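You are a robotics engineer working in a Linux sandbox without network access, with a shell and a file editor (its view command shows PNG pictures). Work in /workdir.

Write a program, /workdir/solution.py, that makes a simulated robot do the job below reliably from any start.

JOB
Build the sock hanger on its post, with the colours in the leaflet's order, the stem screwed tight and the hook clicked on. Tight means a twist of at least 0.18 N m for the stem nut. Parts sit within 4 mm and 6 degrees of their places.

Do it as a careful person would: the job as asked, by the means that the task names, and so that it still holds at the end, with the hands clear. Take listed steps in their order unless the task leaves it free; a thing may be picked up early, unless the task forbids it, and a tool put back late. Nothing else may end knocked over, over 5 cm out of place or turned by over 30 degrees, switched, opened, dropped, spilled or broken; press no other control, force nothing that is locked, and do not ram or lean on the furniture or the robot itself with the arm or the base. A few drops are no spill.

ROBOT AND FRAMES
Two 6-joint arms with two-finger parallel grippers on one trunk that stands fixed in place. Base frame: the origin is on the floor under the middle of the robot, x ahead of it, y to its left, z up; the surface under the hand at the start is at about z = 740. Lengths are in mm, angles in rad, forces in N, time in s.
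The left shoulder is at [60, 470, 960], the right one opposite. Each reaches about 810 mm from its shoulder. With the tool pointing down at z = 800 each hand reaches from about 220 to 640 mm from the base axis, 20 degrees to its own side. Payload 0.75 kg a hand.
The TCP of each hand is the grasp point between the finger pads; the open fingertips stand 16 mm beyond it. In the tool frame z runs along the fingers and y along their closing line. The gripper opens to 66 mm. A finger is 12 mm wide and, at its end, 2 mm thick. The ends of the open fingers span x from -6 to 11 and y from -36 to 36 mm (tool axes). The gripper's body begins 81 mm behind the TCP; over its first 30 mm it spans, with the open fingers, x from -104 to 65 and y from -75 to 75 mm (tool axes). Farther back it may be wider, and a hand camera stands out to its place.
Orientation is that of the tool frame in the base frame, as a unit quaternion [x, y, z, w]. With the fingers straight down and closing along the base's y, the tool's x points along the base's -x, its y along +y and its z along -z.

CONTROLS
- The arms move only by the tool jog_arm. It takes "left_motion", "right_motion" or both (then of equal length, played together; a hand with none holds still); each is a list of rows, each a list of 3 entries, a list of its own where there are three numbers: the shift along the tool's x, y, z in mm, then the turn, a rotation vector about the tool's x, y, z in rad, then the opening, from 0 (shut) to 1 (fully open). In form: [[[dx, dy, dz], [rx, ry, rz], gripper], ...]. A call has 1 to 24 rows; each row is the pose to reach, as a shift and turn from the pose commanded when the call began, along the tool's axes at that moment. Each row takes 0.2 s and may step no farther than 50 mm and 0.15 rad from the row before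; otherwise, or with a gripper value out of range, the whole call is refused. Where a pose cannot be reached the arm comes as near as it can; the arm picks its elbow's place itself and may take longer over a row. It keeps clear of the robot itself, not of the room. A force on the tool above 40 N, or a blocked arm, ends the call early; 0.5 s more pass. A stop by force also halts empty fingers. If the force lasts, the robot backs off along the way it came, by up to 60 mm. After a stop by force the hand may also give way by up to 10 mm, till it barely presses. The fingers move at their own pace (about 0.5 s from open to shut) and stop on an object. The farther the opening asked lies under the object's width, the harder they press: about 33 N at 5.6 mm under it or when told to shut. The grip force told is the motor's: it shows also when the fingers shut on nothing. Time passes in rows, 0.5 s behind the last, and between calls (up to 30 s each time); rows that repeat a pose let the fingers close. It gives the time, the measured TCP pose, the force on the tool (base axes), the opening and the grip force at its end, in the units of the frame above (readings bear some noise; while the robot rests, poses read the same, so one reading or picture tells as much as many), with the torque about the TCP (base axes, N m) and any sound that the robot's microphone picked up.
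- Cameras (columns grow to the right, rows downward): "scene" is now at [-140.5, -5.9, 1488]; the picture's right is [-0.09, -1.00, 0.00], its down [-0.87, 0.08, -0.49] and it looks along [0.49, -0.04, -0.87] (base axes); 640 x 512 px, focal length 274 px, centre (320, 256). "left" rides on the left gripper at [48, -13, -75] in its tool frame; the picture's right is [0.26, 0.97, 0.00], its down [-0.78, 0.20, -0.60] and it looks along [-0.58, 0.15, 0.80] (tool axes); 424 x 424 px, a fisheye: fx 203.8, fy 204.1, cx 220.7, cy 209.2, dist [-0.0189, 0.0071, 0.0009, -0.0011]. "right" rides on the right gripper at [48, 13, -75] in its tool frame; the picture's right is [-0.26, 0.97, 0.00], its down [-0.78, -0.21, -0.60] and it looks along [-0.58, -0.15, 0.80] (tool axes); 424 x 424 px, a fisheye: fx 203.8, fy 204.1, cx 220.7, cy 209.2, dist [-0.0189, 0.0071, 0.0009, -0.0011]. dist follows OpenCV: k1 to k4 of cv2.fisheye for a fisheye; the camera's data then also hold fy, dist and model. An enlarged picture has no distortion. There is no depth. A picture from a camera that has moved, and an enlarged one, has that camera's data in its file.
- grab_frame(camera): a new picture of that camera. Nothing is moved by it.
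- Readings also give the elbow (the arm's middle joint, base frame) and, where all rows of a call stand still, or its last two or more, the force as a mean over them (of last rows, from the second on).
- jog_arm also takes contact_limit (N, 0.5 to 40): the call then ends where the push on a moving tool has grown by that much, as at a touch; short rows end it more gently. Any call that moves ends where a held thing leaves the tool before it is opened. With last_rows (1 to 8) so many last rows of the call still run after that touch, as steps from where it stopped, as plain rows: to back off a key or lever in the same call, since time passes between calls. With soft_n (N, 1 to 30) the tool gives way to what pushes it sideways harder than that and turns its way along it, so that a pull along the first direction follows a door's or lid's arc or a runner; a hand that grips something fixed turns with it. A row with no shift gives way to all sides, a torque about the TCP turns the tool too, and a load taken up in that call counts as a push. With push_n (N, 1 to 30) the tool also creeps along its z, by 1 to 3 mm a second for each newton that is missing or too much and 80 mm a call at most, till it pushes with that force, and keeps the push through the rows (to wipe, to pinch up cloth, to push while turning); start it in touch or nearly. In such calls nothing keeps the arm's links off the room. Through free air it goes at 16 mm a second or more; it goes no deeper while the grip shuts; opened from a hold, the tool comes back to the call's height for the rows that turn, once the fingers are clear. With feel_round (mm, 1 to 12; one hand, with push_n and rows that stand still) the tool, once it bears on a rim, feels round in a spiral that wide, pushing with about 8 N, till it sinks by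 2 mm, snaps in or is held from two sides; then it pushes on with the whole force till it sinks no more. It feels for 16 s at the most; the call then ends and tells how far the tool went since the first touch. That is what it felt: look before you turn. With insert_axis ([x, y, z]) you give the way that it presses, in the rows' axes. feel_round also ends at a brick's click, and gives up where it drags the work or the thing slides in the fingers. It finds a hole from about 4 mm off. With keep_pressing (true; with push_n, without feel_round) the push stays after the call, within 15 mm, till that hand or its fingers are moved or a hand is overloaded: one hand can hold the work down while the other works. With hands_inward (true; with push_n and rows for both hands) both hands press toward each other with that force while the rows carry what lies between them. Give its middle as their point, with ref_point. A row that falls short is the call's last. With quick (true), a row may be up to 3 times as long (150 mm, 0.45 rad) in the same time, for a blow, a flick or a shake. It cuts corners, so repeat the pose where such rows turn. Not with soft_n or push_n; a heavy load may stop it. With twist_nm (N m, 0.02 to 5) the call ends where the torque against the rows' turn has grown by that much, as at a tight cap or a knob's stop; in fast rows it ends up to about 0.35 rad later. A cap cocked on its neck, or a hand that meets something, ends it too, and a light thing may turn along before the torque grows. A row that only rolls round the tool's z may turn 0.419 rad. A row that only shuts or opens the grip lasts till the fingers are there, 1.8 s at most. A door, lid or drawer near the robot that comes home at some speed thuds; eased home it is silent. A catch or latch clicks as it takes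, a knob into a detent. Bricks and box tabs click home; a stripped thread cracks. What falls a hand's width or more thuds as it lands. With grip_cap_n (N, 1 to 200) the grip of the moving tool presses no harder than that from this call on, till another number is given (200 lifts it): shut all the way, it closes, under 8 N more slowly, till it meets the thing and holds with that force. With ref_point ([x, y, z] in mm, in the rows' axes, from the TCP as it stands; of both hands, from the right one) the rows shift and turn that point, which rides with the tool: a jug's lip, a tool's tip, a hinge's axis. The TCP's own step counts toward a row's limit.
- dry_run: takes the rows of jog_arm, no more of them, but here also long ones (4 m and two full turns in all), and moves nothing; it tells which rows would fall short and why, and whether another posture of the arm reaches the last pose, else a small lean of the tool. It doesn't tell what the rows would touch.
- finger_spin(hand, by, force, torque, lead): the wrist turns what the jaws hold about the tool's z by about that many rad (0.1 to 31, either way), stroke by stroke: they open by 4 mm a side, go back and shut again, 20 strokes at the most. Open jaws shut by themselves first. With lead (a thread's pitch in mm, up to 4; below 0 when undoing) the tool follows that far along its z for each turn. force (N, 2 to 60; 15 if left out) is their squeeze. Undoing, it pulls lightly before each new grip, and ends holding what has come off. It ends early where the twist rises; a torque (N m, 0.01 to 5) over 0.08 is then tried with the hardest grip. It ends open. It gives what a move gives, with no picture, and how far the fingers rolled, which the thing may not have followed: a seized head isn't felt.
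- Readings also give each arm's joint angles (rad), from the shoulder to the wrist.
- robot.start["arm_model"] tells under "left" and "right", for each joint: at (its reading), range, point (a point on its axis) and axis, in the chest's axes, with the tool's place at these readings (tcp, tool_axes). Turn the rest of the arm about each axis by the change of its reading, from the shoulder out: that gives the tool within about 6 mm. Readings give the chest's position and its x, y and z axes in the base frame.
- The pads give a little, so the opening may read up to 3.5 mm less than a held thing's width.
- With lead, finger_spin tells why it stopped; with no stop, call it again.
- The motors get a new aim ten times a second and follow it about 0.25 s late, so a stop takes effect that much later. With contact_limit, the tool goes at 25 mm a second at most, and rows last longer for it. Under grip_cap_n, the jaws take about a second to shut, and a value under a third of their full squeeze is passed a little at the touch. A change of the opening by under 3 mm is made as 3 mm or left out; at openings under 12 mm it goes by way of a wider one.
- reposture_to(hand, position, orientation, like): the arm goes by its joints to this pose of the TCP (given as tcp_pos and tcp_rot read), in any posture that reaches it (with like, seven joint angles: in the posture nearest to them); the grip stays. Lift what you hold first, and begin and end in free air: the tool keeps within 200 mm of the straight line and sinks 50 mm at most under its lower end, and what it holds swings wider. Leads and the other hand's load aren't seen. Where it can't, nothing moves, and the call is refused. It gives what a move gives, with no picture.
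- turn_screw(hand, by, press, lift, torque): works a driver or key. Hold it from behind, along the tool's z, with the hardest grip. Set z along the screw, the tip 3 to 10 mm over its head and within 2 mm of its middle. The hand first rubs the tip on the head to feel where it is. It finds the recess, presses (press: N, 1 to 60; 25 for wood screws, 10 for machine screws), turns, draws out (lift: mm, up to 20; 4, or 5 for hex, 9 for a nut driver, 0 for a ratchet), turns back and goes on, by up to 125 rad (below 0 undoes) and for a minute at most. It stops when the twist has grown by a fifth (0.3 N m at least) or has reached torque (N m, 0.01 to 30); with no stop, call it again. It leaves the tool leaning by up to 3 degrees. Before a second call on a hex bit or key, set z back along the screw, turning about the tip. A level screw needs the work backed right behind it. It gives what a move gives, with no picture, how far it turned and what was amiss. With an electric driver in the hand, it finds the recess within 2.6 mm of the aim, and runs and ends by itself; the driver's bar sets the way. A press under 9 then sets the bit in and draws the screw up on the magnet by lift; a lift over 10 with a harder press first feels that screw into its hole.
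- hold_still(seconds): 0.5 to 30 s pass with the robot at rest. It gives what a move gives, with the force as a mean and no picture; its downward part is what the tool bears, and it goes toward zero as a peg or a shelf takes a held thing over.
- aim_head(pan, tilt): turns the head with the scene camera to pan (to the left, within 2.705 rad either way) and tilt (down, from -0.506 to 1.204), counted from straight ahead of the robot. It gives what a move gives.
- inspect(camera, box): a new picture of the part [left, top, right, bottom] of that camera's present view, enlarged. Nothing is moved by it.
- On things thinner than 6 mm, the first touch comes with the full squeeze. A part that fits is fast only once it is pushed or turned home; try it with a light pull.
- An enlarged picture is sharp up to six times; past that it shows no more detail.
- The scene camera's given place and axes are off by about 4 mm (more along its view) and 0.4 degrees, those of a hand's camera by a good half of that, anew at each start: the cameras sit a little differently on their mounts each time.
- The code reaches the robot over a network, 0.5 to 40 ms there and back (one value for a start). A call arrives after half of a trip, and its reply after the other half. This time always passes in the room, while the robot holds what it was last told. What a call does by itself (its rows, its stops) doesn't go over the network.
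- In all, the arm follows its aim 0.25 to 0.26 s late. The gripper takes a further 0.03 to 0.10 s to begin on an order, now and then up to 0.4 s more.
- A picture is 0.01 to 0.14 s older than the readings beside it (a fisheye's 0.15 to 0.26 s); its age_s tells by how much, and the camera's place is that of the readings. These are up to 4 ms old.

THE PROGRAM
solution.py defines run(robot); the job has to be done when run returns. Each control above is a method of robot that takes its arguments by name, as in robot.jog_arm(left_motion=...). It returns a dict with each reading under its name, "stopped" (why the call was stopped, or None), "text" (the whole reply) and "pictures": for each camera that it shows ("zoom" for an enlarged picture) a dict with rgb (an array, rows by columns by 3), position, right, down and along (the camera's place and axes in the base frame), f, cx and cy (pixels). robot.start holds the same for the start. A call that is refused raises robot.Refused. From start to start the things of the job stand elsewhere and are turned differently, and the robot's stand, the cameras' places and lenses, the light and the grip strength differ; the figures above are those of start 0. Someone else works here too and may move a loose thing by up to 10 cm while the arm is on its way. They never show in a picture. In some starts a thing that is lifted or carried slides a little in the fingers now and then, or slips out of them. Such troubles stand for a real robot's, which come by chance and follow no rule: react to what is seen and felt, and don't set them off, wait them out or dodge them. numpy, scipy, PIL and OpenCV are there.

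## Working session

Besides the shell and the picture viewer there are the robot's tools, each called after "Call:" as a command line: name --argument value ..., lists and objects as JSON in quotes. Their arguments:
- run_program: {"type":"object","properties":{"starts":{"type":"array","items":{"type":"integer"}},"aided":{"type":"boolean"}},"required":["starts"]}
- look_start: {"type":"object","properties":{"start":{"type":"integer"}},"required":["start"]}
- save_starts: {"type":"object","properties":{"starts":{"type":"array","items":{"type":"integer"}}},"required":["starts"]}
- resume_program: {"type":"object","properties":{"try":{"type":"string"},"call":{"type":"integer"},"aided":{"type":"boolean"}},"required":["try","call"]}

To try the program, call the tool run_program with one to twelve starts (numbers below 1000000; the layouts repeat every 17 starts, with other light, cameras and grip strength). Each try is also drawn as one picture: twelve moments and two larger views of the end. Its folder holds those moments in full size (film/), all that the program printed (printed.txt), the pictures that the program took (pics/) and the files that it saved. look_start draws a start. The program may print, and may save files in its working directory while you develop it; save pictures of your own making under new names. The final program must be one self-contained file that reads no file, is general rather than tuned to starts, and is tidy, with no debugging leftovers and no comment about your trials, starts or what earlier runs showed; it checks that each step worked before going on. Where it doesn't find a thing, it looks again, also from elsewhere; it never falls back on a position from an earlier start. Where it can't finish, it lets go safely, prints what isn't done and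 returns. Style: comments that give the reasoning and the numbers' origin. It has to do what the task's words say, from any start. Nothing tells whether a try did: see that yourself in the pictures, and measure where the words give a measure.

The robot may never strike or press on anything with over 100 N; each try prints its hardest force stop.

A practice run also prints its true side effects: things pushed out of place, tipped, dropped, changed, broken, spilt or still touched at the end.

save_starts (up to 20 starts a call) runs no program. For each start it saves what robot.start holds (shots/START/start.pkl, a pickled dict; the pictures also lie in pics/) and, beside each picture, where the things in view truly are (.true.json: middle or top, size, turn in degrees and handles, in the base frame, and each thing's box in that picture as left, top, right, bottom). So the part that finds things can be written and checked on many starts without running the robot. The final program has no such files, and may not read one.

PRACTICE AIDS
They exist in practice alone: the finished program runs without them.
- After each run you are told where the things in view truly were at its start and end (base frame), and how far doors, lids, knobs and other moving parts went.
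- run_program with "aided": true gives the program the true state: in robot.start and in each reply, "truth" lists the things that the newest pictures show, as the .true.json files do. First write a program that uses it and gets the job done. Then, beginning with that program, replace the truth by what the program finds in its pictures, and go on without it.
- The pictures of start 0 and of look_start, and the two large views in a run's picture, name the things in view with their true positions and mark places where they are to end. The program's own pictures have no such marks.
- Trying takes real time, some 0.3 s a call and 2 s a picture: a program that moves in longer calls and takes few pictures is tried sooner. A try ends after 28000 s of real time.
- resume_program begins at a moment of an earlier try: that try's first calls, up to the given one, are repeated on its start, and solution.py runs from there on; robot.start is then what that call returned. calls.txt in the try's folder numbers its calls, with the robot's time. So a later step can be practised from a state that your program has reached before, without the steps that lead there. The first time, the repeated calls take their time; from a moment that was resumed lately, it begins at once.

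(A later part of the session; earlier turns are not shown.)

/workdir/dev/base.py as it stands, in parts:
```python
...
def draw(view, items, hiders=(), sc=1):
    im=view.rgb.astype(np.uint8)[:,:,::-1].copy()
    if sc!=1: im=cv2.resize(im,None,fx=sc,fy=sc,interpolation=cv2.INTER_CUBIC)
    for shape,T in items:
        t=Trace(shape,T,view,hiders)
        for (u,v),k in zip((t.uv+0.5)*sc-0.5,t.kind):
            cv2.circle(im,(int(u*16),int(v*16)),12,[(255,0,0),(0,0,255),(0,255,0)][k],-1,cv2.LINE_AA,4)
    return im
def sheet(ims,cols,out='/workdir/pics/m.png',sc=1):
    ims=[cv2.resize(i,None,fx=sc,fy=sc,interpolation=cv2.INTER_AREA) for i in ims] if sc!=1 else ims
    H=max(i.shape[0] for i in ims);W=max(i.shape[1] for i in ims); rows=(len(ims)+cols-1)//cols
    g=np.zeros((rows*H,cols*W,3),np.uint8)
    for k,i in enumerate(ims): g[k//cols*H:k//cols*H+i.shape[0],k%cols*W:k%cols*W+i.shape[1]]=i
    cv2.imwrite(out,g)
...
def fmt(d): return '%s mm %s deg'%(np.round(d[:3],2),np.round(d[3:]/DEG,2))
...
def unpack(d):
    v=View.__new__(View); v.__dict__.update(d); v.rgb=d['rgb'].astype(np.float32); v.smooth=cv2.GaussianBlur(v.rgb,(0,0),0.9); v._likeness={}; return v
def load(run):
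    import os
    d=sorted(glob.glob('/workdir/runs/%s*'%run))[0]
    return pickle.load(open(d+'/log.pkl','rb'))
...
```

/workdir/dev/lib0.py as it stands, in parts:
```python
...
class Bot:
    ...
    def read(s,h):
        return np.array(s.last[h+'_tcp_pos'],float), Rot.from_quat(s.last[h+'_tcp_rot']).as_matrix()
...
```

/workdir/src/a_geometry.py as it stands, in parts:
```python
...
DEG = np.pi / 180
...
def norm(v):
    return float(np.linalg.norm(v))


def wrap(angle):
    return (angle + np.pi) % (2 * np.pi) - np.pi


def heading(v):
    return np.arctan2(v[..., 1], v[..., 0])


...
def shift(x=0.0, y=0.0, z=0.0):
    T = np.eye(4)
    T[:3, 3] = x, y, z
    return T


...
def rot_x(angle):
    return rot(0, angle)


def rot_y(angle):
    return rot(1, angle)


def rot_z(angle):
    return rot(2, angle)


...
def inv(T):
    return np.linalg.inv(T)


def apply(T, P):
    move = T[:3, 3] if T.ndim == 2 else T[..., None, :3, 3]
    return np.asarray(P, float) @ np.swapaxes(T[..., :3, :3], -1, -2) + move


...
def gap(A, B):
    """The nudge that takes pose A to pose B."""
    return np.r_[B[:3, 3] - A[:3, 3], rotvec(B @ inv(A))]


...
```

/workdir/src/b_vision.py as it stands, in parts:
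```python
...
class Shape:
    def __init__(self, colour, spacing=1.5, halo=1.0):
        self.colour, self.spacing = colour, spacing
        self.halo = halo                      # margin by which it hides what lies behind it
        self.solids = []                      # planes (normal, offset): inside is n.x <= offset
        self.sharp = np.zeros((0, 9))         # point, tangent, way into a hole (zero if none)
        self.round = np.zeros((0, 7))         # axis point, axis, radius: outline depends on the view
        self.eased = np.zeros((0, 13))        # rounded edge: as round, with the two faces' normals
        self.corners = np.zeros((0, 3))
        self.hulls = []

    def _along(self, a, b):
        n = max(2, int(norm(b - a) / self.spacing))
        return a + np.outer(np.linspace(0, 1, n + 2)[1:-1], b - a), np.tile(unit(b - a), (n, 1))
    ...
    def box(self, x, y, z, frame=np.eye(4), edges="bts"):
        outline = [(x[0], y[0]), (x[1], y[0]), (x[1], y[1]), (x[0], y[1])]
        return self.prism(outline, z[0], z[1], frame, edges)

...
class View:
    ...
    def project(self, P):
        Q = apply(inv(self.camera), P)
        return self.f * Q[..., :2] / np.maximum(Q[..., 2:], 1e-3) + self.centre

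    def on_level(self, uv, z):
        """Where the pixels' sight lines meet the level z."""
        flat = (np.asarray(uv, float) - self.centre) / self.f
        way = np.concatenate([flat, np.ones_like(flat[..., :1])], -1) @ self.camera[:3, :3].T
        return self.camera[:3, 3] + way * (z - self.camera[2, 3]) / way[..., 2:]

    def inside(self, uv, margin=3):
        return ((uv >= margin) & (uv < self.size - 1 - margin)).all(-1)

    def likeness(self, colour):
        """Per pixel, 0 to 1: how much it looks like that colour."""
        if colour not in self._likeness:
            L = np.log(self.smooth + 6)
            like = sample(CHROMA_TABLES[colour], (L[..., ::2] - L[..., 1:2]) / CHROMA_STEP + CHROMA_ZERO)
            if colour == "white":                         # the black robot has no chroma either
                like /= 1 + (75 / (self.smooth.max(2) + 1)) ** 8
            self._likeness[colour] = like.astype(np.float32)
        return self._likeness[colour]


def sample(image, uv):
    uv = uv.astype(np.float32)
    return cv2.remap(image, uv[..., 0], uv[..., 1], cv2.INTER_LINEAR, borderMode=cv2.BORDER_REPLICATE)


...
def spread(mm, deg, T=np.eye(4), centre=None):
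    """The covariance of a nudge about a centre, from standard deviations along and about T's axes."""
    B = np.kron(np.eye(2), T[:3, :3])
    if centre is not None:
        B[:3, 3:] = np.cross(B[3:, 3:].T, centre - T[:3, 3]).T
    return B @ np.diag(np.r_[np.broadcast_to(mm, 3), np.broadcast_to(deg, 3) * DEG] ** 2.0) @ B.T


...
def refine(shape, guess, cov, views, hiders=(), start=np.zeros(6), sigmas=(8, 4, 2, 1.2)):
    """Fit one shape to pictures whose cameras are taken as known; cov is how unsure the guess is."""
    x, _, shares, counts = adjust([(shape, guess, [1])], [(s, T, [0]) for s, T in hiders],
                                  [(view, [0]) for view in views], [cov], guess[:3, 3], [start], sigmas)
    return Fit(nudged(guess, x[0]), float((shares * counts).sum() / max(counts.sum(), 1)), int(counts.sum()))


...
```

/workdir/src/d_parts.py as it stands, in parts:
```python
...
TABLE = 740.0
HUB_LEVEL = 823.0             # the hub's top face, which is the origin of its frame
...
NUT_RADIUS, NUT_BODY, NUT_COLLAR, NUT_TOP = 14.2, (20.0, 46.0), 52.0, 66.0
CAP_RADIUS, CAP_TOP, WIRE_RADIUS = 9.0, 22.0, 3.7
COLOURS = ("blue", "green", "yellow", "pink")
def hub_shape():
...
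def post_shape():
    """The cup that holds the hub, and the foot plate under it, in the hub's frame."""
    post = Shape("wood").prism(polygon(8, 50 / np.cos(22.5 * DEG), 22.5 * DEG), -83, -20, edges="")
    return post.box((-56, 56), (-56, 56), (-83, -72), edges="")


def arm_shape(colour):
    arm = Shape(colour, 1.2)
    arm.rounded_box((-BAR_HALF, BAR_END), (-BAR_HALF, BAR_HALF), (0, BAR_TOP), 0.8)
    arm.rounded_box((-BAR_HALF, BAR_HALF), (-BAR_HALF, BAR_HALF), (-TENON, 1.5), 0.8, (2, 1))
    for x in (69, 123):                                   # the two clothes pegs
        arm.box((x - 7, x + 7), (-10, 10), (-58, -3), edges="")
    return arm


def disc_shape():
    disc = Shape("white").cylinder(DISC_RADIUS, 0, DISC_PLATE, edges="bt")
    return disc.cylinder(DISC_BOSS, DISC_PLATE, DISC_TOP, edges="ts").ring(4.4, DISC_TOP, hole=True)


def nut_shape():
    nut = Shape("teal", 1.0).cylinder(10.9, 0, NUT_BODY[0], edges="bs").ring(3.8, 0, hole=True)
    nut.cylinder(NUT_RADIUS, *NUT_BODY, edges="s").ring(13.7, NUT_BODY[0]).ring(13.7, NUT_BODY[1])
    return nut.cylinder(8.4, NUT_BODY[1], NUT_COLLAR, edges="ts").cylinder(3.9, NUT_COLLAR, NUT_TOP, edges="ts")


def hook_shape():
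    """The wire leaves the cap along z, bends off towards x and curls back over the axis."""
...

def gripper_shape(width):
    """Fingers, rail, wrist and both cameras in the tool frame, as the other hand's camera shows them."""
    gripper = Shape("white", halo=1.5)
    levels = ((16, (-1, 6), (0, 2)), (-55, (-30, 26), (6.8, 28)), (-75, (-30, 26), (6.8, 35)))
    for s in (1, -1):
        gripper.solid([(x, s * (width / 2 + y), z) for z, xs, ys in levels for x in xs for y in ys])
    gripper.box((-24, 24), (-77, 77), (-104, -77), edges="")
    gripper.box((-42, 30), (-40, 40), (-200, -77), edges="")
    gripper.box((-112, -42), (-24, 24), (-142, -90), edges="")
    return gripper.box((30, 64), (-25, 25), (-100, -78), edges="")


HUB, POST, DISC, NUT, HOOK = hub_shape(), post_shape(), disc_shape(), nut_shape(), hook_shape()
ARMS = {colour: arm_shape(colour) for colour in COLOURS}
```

View /workdir/pics/m.png

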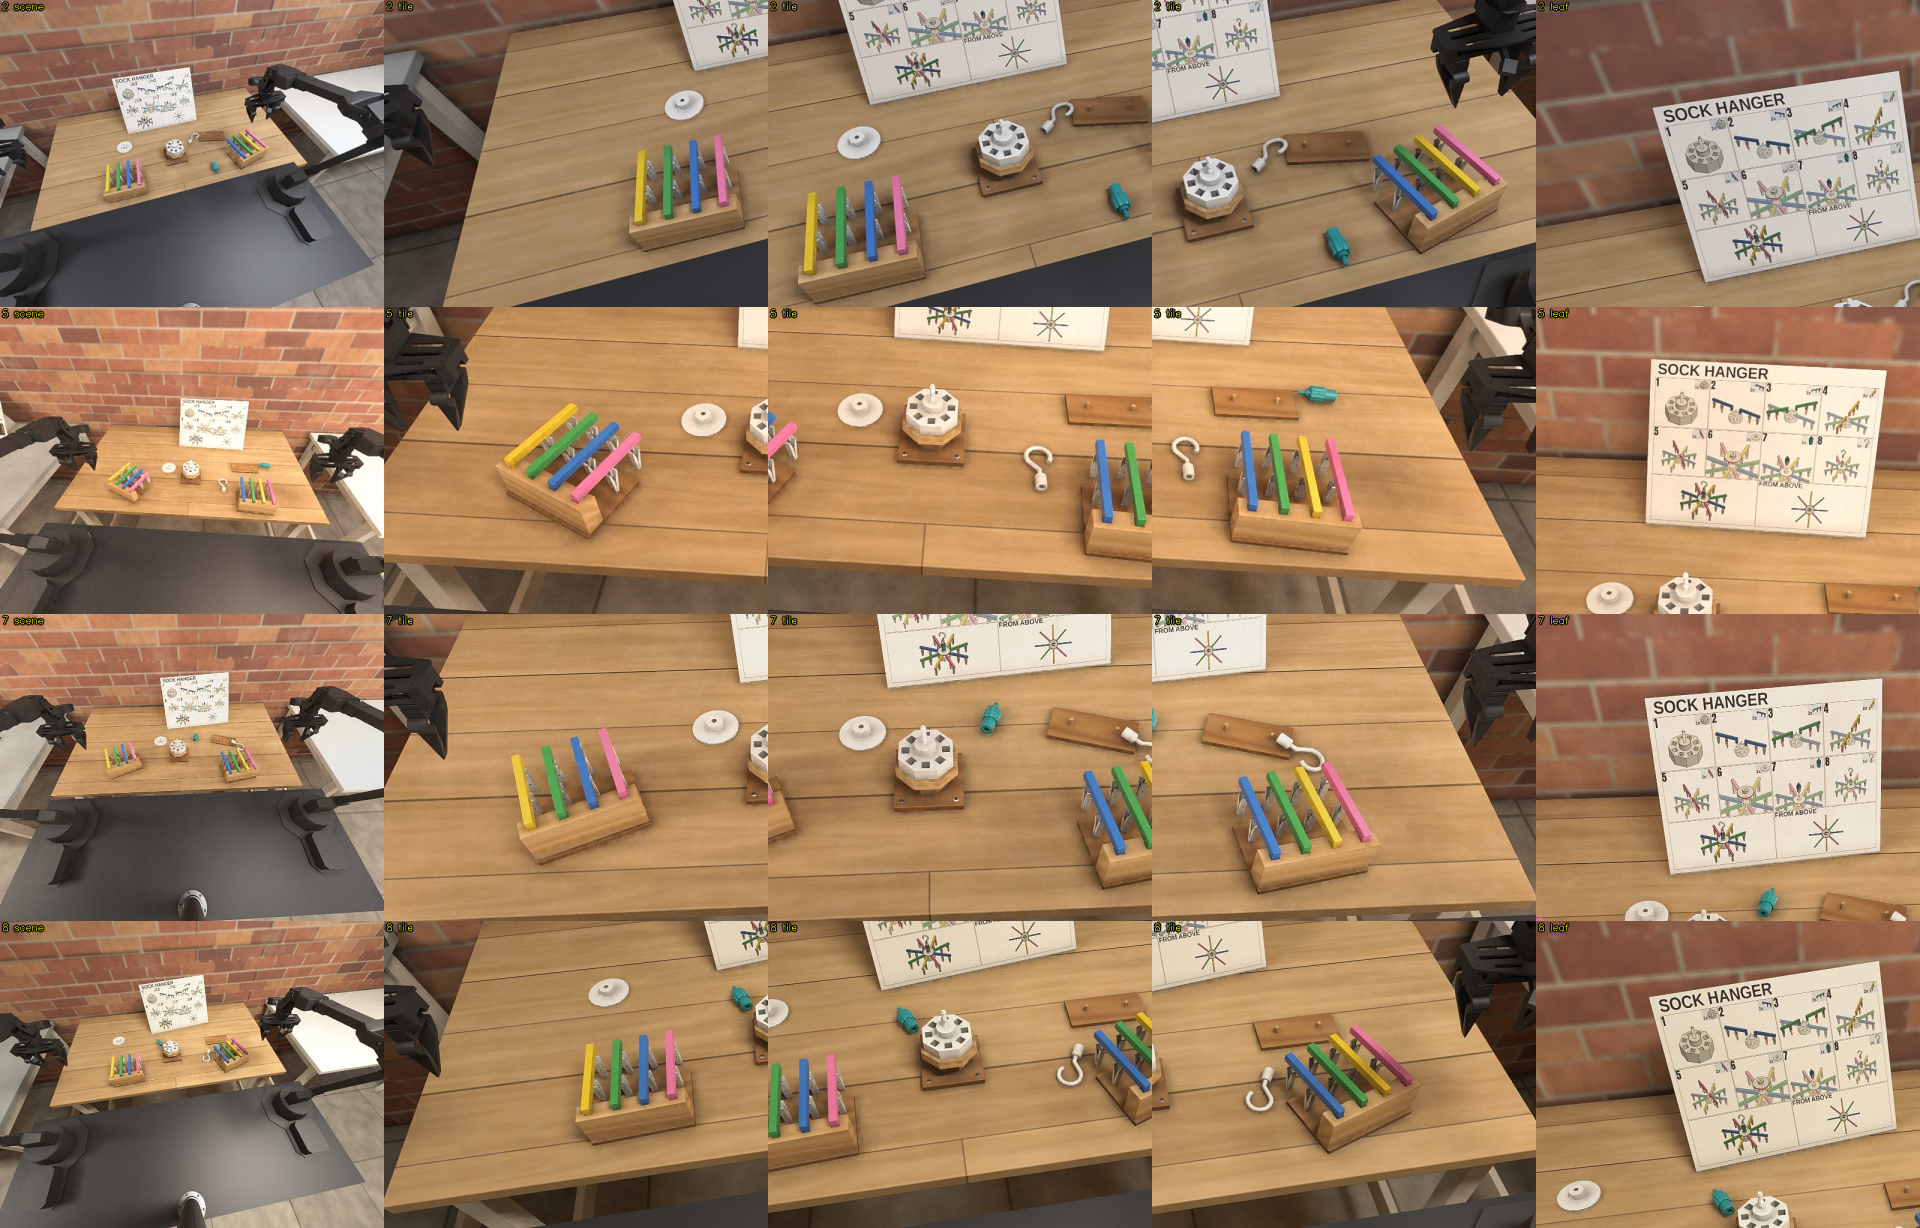

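```bash
cd /workdir && python3 - <<'E'
p='/workdir/src/b_vision.py'
s=open(p).read()
s=s.replace("""        self.hulls = []

""","""        self.hulls = []
        self.painted = None                   # how many of the solids have the colour, if not all

""",1)
s=s.replace("""    def likeness(self, colour):""","""    def covered(self, things):
        \"\"\"Per pixel, 1 where one of these (shape, pose) shows.\"\"\"
        mask = np.zeros(self.rgb.shape[:2], np.float32)
        for shape, T in things:
            for hull in shape.hulls:
                P = apply(T, hull.points)
                if apply(inv(self.camera), P)[:, 2].min() > 10:
                    cv2.fillConvexPoly(mask, cv2.convexHull(self.project(P).round().astype(np.int32)), 1)
        return mask

    def likeness(self, colour):""",1)
s+='''

def search(shape, rests, views, hiders, area, count=3):
    """Fits of a shape that lies somewhere in an area (x and y ranges), the best first.

    rests are the ways it can lie: (pose, turns about the vertical). For each, the pictures are
    laid flat at its height and matched with its outline from above, at 2 mm a pixel.
    """
    grid = np.stack(np.meshgrid(*[np.arange(*ends, 2.0) for ends in area]), -1)
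    likes = [view.likeness(shape.colour) * (1 - view.covered(hiders)) for view in views]
    hulls, fits = shape.hulls[:shape.painted], []
    for rest, turns in rests:
        body = apply(rest, np.vstack([hull.points for hull in hulls]))
        middle = (body.min(0) + body.max(0)) / 2
        points = np.dstack([grid, np.full(grid.shape[:2], middle[2])])
        plan = np.max([sample(like, view.project(points)) * view.inside(view.project(points))
                       for view, like in zip(views, likes)], 0)
        n = int(np.linalg.norm((body - middle)[:, :2], axis=1).max() / 2) + 8
        poses, matches = [rot_z(turn) @ shift(*-middle[:2]) @ rest for turn in turns], []
        for T in poses:
            inner = np.zeros((2 * n + 1, 2 * n + 1), np.uint8)
            for hull in hulls:
                corners = (apply(T, hull.points)[:, :2] / 2 + n).round().astype(np.int32)
                cv2.fillConvexPoly(inner, cv2.convexHull(corners), 1)
            band = cv2.dilate(inner, np.ones((13, 13))) - cv2.dilate(inner, np.ones((5, 5)))
            matches.append(cv2.filter2D(plan, -1, inner / inner.sum() - 0.8 * band / band.sum(),
                                        borderType=cv2.BORDER_CONSTANT))
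        matches = np.array(matches)
        for _ in range(count):
            k, v, u = np.unravel_index(matches.argmax(), matches.shape)
            if matches[k, v, u] < 0.25:
                break
            # Near this place, only the same thing turned well away is worth another try.
            alike = np.abs(wrap(np.array(turns) - turns[k])) < 50 * DEG
            matches[alike, max(v - n // 2, 0):v + n // 2, max(u - n // 2, 0):u + n // 2] = 0
            guess = shift(*grid[v, u]) @ poses[k]
            view = min(views, key=lambda w: np.abs(w.project(points[v, u]) / w.size - 0.5).max())
            cov = spread([8, 8, 1.5], [1.5, 1.5, 8], shift(*points[v, u]), guess[:3, 3])
            fits.append(refine(shape, guess, cov, [view], hiders, sigmas=(6, 3, 2, 1.2)))
    return sorted(fits, key=lambda fit: -fit.score)
'''
open(p,'w').write(s)
p='/workdir/src/d_parts.py'
s=open(p).read()
s=s.replace("""    for x in (69, 123):    ""","""    arm.painted = 2
    for x in (69, 123):    """,1)
s=s.replace('''def disc_shape():''','''def rack_shape():
    """The stretch of a rack that belongs to one peg arm, in that arm's frame."""
    rack = Shape("wood").box((-19, 19), (-22, 22), (-72, -1.5), edges="")
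    return rack.box((-26, 96), (-22, 22), (-72, -60), edges="")


def disc_shape():''',1)
s=s.replace('''HUB, POST, DISC, NUT, HOOK = hub_shape(), post_shape(), disc_shape(), nut_shape(), hook_shape()
''','''HUB, POST, RACK = hub_shape(), post_shape(), rack_shape()
DISC, NUT, HOOK = disc_shape(), nut_shape(), hook_shape()
''',1)
s=s.replace('''def gripper_shape(width):''','''@functools.lru_cache(None)
def gripper_shape(width):''',1)
s+='''
# The ways each part can lie: a pose, and the turns about the vertical that make a difference.
ALL_ROUND = np.arange(0, 360, 10) * DEG
HUB_RESTS = [(shift(z=HUB_LEVEL), [0.0])]
# In a rack an arm droops by 2 degrees and points away from the robot.
RACK_RESTS = [(shift(z=809.5) @ rot_y(2 * DEG), np.arange(-75, 76, 5) * DEG)]
FALLEN_RESTS = [(shift(z=TABLE + 7) @ rot_x(s * 90 * DEG), np.arange(0, 360, 6) * DEG) for s in (1, -1)]
DISC_RESTS = [(shift(z=TABLE), [0.0])]
NUT_RESTS = [(shift(z=TABLE + NUT_RADIUS) @ rot_y(90 * DEG), ALL_ROUND)]
HOOK_RESTS = [(shift(z=TABLE + CAP_RADIUS + 1) @ rot_y(94 * DEG) @ rot_z(s * 90 * DEG), ALL_ROUND) for s in (1, -1)]
'''
open(p,'w').write(s)
E
cat > dev/t1.py <<'E'
exec(open('/workdir/dev/base.py').read())
AREA=((200,820),(-600,600))
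def truth(s):
    return json.load(open('/workdir/shots/%d/pics/000_scene.true.json'%(s%17)))['things']
ims=[]
for s in map(int,sys.argv[2].split(',')):
    L=load('%s_start%d'%(sys.argv[1],s)); V=[unpack(e['view']) for e in L if e['tag']=='tile']; t=time.time()
    F=search(HUB,HUB_RESTS,V,[],((300,650),(-250,250)),4); hub=F[0].T
    d=lambda F,c:' '.join('%.2f/%d(%.0f,%.0f,%.0f)'%(f.score,f.points,*apply(f.T,c)[:2],heading(f.T[:3,0] if abs(f.T[2,2])>.7 else f.T[:3,2])/DEG) for f in F[:3])
    print(s,'hub',d(F,[0,0,0])); hid=[(HUB,hub),(POST,hub)]; found=list(hid)
    for c in COLOURS:
        F=search(ARMS[c],RACK_RESTS,V,[],AREA,3); print('  ',c,d(F,[66,0,0])); found+=[(ARMS[c],f.T) for f in F[:2]]
    hid=list(found)+[(RACK,T) for S,T in found[2:]]
    for n,S,R,c in (('disc',DISC,DISC_RESTS,0),('nut',NUT,NUT_RESTS,33),('hook',HOOK,HOOK_RESTS,45)):
        F=search(S,R,V,hid,AREA,4); print('  ',n,d(F,[0,0,c])); hid.append((S,F[0].T)); found.append((S,F[0].T))
    print('  ',time.time()-t)
    ims+=[draw(v,found) for v in V[::-1]]
sheet(ims[:9],3)
E
python3 dev/t1.py 012 2,5,7,1
```

```text
2 hub 0.81/369(423,-93,-0) 0.25/397(603,83,4) 0.20/388(478,139,15)
   blue 0.68/262(332,-384,14) 0.59/308(331,139,-1) 0.50/308(364,138,-2)
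   green 0.67/265(343,-426,14) 0.66/218(333,183,-1) 0.40/248(295,184,-1)
   yellow 0.66/227(334,227,-1) 0.65/266(354,-468,14) 0.45/224(366,226,-2)
   pink 0.66/267(366,-510,13) 0.63/282(330,95,-1) 0.41/284(293,96,-1)
   disc 0.79/214(560,165,3) 0.27/206(695,105,6) 0.23/213(780,114,2)
   nut 0.74/207(288,-265,-180) 0.48/217(304,-266,-6) 0.44/224(289,-265,-12)
   hook 0.65/329(513,-216,-52) 0.61/331(515,-215,-49) 0.25/335(815,116,80)
   2.9992756843566895
5 hub 0.81/396(531,50,-0) 0.81/398(530,50,0) 0.23/393(489,51,-1)
   blue 0.68/267(442,341,-25) 0.64/308(410,-209,-4) 0.55/308(438,-211,-3)
   green 0.67/268(462,381,-25) 0.59/212(407,-253,-4) 0.50/308(441,-255,-3)
   yellow 0.67/269(481,422,-25) 0.65/225(404,-297,-4) 0.42/235(436,-299,-3)
   pink 0.66/265(423,301,-25) 0.63/238(401,-341,-4) 0.43/237(436,-343,-3)
   disc 0.80/210(595,186,2) 0.32/210(825,-212,1) 0.29/210(831,-132,1)
   nut 0.75/233(639,-380,84) 0.43/236(639,-392,-84) 0.39/197(641,-390,110)
   hook 0.81/327(482,-128,0) 0.71/325(482,-128,1) 0.29/333(815,95,-80)
   3.0137007236480713
7 hub 0.81/392(479,50,0) 0.81/392(478,50,0) 0.19/386(643,73,-4)
   blue 0.67/275(442,338,22) 0.67/240(360,-202,10) 0.46/240(392,-196,11)
   green 0.66/246(368,-245,10) 0.62/308(425,379,22) 0.44/246(404,-238,11)
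   yellow 0.66/250(376,-288,9) 0.58/308(409,420,23) 0.46/251(410,-281,11)
   pink 0.66/255(384,-331,9) 0.63/241(458,298,22) 0.43/255(426,-323,11)
   disc 0.80/210(595,164,8) 0.28/207(750,96,-15) 0.21/211(782,97,-0)
   nut 0.79/199(615,-59,-19) 0.79/197(614,-58,-19) 0.52/185(600,-54,163)
   hook 0.78/316(540,-314,-134) 0.67/317(539,-314,-134) 0.28/320(748,115,-159)
   3.0386266708374023
1 hub 0.80/387(472,3,0) 0.21/370(608,-51,6) 0.17/366(584,-149,7)
   blue 0.67/267(352,-293,29) 0.66/230(347,268,1) 0.44/231(382,267,-0)
   green 0.67/270(374,-330,29) 0.65/241(346,311,1) 0.44/242(382,311,0)
   yellow 0.67/271(396,-367,28) 0.65/246(346,355,2) 0.49/251(325,354,0)
   pink 0.66/272(418,-404,28) 0.64/222(347,224,1) 0.41/237(382,224,0)
   disc 0.79/206(515,318,10) 0.36/208(808,-211,-6) 0.33/215(766,159,-1)
   nut 0.74/227(313,-119,8) 0.41/206(309,-121,-173) 0.36/211(296,-124,-164)
   hook 0.79/330(546,-111,-179) 0.69/329(546,-111,-179) 0.28/325(675,-200,152)
   3.086775779724121
```

```bash
cd /workdir && cat > dev/t2.py <<'E'
exec(open('/workdir/dev/base.py').read())
def quad(view, inside):
    white = (view.likeness('white') > 0.5).astype(np.uint8)
    k = max(2, int(view.f / 200)); square = np.ones((k, k))
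    contours = cv2.findContours(cv2.morphologyEx(white, cv2.MORPH_OPEN, square), cv2.RETR_EXTERNAL, cv2.CHAIN_APPROX_SIMPLE)[0]
    c = max(contours, key=cv2.contourArea)
    c = cv2.approxPolyN(c, 4).reshape(4,2).astype(float) if hasattr(cv2,'approxPolyN') else None
    m=c.mean(0); c=c[np.argsort(heading(c-m))]
    return c
print(cv2.__version__)
ims=[]
for s in (1,2,3,4,5,6,7,8,9):
    L=load('012_start%d'%s); v=unpack(L[4]['view']); c=quad(v,None)
    foot=v.on_level(c[2:],740); print(s,foot.ravel(),norm(foot[0]-foot[1]))
    def res(x):
        T=shift(x[0],x[1],740)@rot_z(x[2])@rot_y(x[3]); return (v.project(apply(T,[[0,x[4],x[5]],[0,-x[4],x[5]],[0,-x[4],0],[0,x[4],0]]))-c).ravel()
    r=least_squares(res,[800,0,0,.2,200,290]); print('   ',r.x*[1,1,1/DEG,1/DEG,1,1],r.fun.std())
    H=cv2.getPerspectiveTransform(c.astype(np.float32),np.float32([[0,0],[630,0],[630,450],[0,450]]))
    ims.append(cv2.warpPerspective(v.rgb.astype(np.uint8)[:,:,::-1],H,(630,450)))
sheet(ims,3)
E
python3 dev/t2.py
```

```text
4.12.0
1 [ 632.   -207.86  740.    728.78  195.74  740.  ] 415.03958808643404
    [680.75  -7.35 -17.78  24.05 213.3  366.46] 7.38436292066818
2 [ 655.19 -276.79  740.    649.67  134.15  740.  ] 410.9776972252589
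    [799.58   1.73  -4.33   2.72 204.33 292.55] 164.2812603199092
3 [ 742.25 -395.61  740.    721.34  222.16  740.  ] 618.1308582888308
    [762.88 -37.04 -20.91 -26.3  263.39 554.84] 45.75717760435335
4 [ 646.16 -196.39  740.    733.64  365.86  740.  ] 569.014733955935
    [798.92  -0.49  -9.74   7.78 207.48 292.74] 122.25003562765714
5 [ 785.52 -279.31  740.    804.86  149.11  740.  ] 428.8538420268641
    [795.17 -65.37  -2.59  29.83 214.38 307.16] 0.23535159852825605
6 [ 715.25 -186.2   740.    709.5   233.7   740.  ] 419.9306162030299
    [712.35  23.82   0.64  29.72 209.95 301.42] 0.2366997332758222
7 [ 752.14 -291.04  740.    703.04  123.4   740.  ] 417.33627844274014
    [733.62 -63.95 -14.47 -33.48 191.48 640.94] 23.441823754130645
8 [ 800.9  -300.26  740.    741.94  117.7   740.  ] 422.099501946767
    [770.9  -89.61   7.2   30.95 211.8  323.97] 2.3135814172257074
9 [ 762.97 -345.49  740.    718.32  204.65  740.  ] 551.942166732931
    [751.59 -32.11 -16.15 -27.37 248.96 578.44] 33.90362401581001
```

```bash
cd /workdir && python3 - <<'E'
p='/workdir/src/d_parts.py'
s=open(p).read()
s=s.replace('''DISC, NUT, HOOK = disc_shape(), nut_shape(), hook_shape()
''','''DISC, NUT, HOOK = disc_shape(), nut_shape(), hook_shape()
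# The leaflet is an A3 sheet that leans back by 30 degrees; x runs up the sheet from its foot.
LEAFLET = Shape("white", 5.0).box((0, 297), (-210, 210), (-2, 0), edges="t")
LEAFLET_LEAN = rot_y(-60 * DEG)
''',1)
open(p,'w').write(s)
E
cat > dev/t2.py <<'E'
exec(open('/workdir/dev/base.py').read())
def rough(view, hub):
    sheet = np.array(list(itertools.product(np.arange(-30, 330, 24), np.arange(-240, 241, 24), [0])))
    on = (np.abs(sheet[:, 0] - 148) < 148) & (np.abs(sheet[:, 1]) < 210)
    feet = np.array(list(itertools.product(np.arange(200, 500, 8), np.arange(-250, 251, 8), [0]))) + [*hub[:2, 3], TABLE]
    white = sample(view.likeness("white"), view.project(feet[:, None] + apply(LEAFLET_LEAN, sheet)))
    return shift(*feet[np.argmax(white[:, on].mean(1) - white[:, ~on].mean(1))]) @ LEAFLET_LEAN
ims=[]
H={1:(480,0),2:(430,-100),3:(530,-50),4:(480,50),5:(530,50),6:(480,0),7:(480,50),8:(530,0),9:(480,-50)}
for s in (1,2,3,4,5,6,7,8,9):
    L=load('012_start%d'%s); v=unpack(L[4]['view']); T=rough(unpack(L[0]['view']),shift(*H[s]))
    f=refine(LEAFLET,T,spread([10,10,4],[1,2,5]),[v],sigmas=(16,8,4,2,1.2)); print(s,T[:3,3],f.score,fmt(gap(T,f.T)))
    g=np.stack(np.meshgrid(np.arange(210,-210,-.667),np.arange(297,0,-.667)),-1); g=np.dstack([g[...,1],g[...,0],0*g[...,0]])
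    ims.append(sample(v.rgb,v.project(apply(f.T,g))).astype(np.uint8)[:,:,::-1])
sheet(ims,3)
E
python3 dev/t2.py
```

```text
1 [680. -26. 740.] 0.8053150719531336 [ 1.9  22.16  2.38] mm [ -0.8    1.31 -15.1 ] deg
2 [654. -70. 740.] 0.7723792485473973 [-3.94 -3.49  9.63] mm [0.77 2.13 1.89] deg
3 [730.  20. 740.] 0.7764894000119215 [-9.21 -6.94 12.43] mm [0.08 1.11 2.29] deg
4 [680.   0. 740.] 0.78614319987891 [-6.   11.36  9.19] mm [ -0.91   0.95 -10.35] deg
5 [770. -72. 740.] 0.7666823193611106 [ 6.45  6.9  18.49] mm [ 1.2   0.5  -0.58] deg
6 [712.  22. 740.] 0.7624154631949757 [1.77 3.21 3.67] mm [-0.48  1.49 -0.23] deg
7 [728. -72. 740.] 0.7793321252719383 [ -5.54 -11.06   9.95] mm [0.82 0.77 8.37] deg
8 [770. -74. 740.] 0.7982312007825639 [ -6.21 -16.27  10.41] mm [0.94 0.52 9.89] deg
9 [712.   4. 740.] 0.7766468879874986 [12.15 -9.76 16.51] mm [0.57 0.7  5.67] deg
```

View /workdir/pics/m.png

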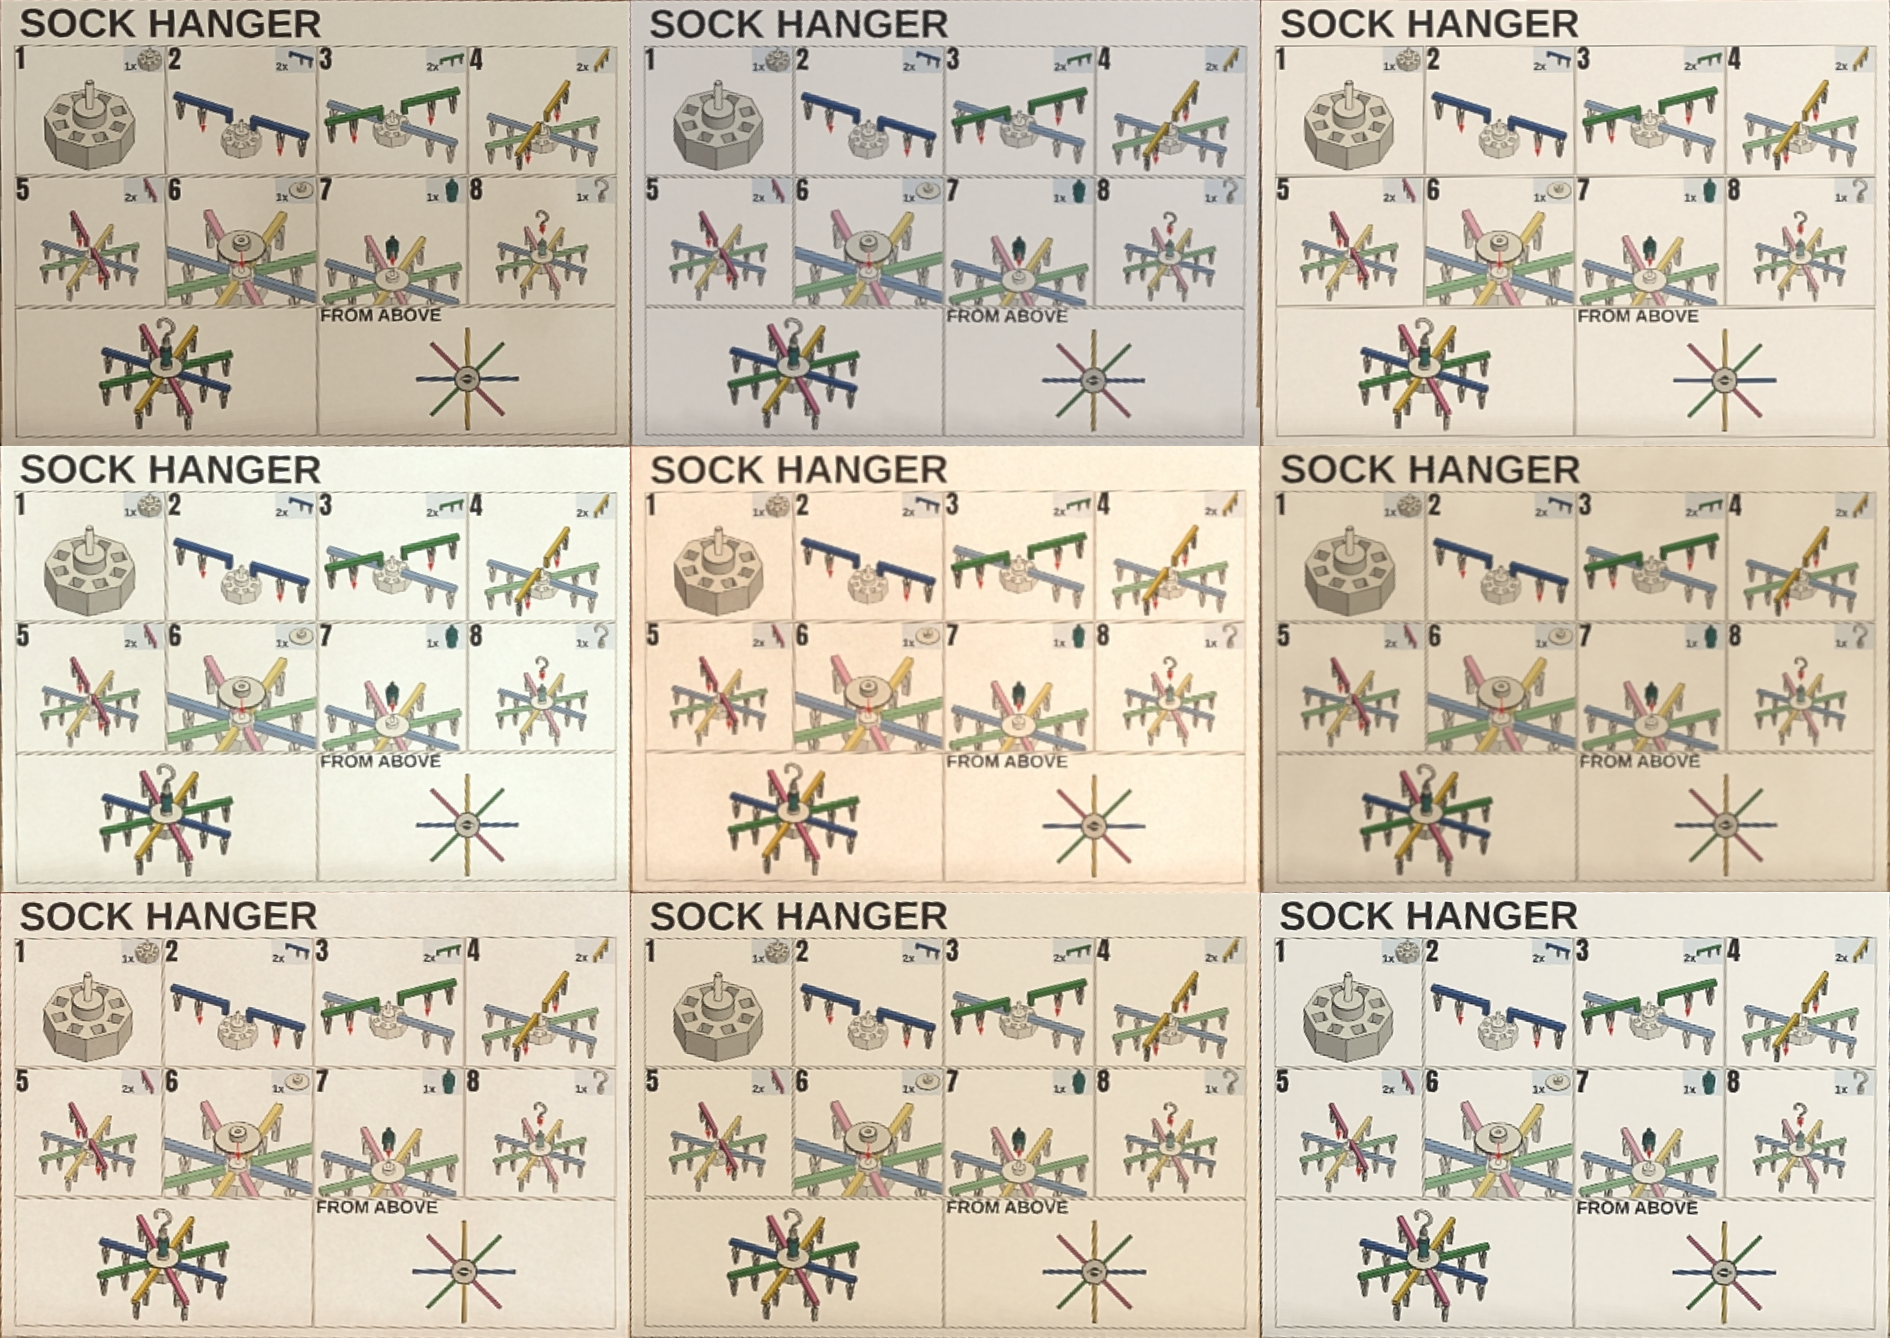

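```bash
cd /workdir && python3 - <<'E'
exec(open('dev/base.py').read())
B={2:(509,-330),3:(686,-319),4:(565,-260),5:(615,-260),7:(582,-232),1:(565,-310),9:(565,-360)}
for s,(x,y) in B.items():
    v=unpack(load('012_start%d'%s)[1]['view'])
    g=np.stack(np.meshgrid(np.arange(-10,10,2.),np.arange(-20,20,2.)),-1); g=np.dstack([g+[x,y],np.full(g.shape[:2],748)])
    c=np.median(sample(v.rgb,v.project(g)).reshape(-1,3),0); w=np.median(v.rgb[v.likeness('wood')>.5],0)
    print(s,c,w,np.log(c/w), np.median(sample(v.likeness('wood'),v.project(g))))
# platform and table edges
for s in (2,5,7,8,3):
    v=unpack(load('012_start%d'%s)[0]['view'])
    xs=np.arange(50,1100,5.); P=np.c_[xs,0*xs+150,0*xs+833][None]; dark=sample(v.rgb.max(2),v.project(P))[0]; ch=sample(v.likeness('wood'),v.project(P))[0]
    P2=np.c_[xs,0*xs+150,0*xs+740][None]; w=sample(v.likeness('wood'),v.project(P2))[0]>.5
    ys=np.arange(-900,900,5.); w2=sample(v.likeness('wood'),v.project(np.c_[0*ys+400,ys,0*ys+740][None]))[0]>.5
    print(s,'table from',xs[w][0],'y',ys[w2][[0,-1]],'platform edge<',xs[ch>.5][0])
E
```

```text
2 [121.62  86.2   56.6 ] [161. 132.  96.] [-0.28 -0.43 -0.53] 0.9565336
3 [188.31 137.16  84.99] [200. 160. 112.] [-0.06 -0.15 -0.28] 0.998205
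4 [186.32 138.28  83.59] [204. 168. 117.] [-0.09 -0.19 -0.34] 0.9958867
5 [204.22 138.1   77.22] [210. 156. 100.] [-0.03 -0.12 -0.26] 0.99923795
7 [185.93 130.01  75.09] [196. 151. 101.] [-0.05 -0.15 -0.3 ] 0.9988493
1 [144.91 101.52  60.9 ] [165. 131.  88.] [-0.13 -0.25 -0.37] 0.9983861
9 [165.11 123.41  80.86] [197. 163. 118.] [-0.18 -0.28 -0.38] 0.9958621
2 table from 220.0 y [-740.  555.] platform edge< 180.0
5 table from 245.0 y [-770.  715.] platform edge< 185.0
7 table from 230.0 y [-605.  805.] platform edge< 185.0
8 table from 230.0 y [-785.  655.] platform edge< 185.0
3 table from 230.0 y [-760.  600.] platform edge< 180.0
```

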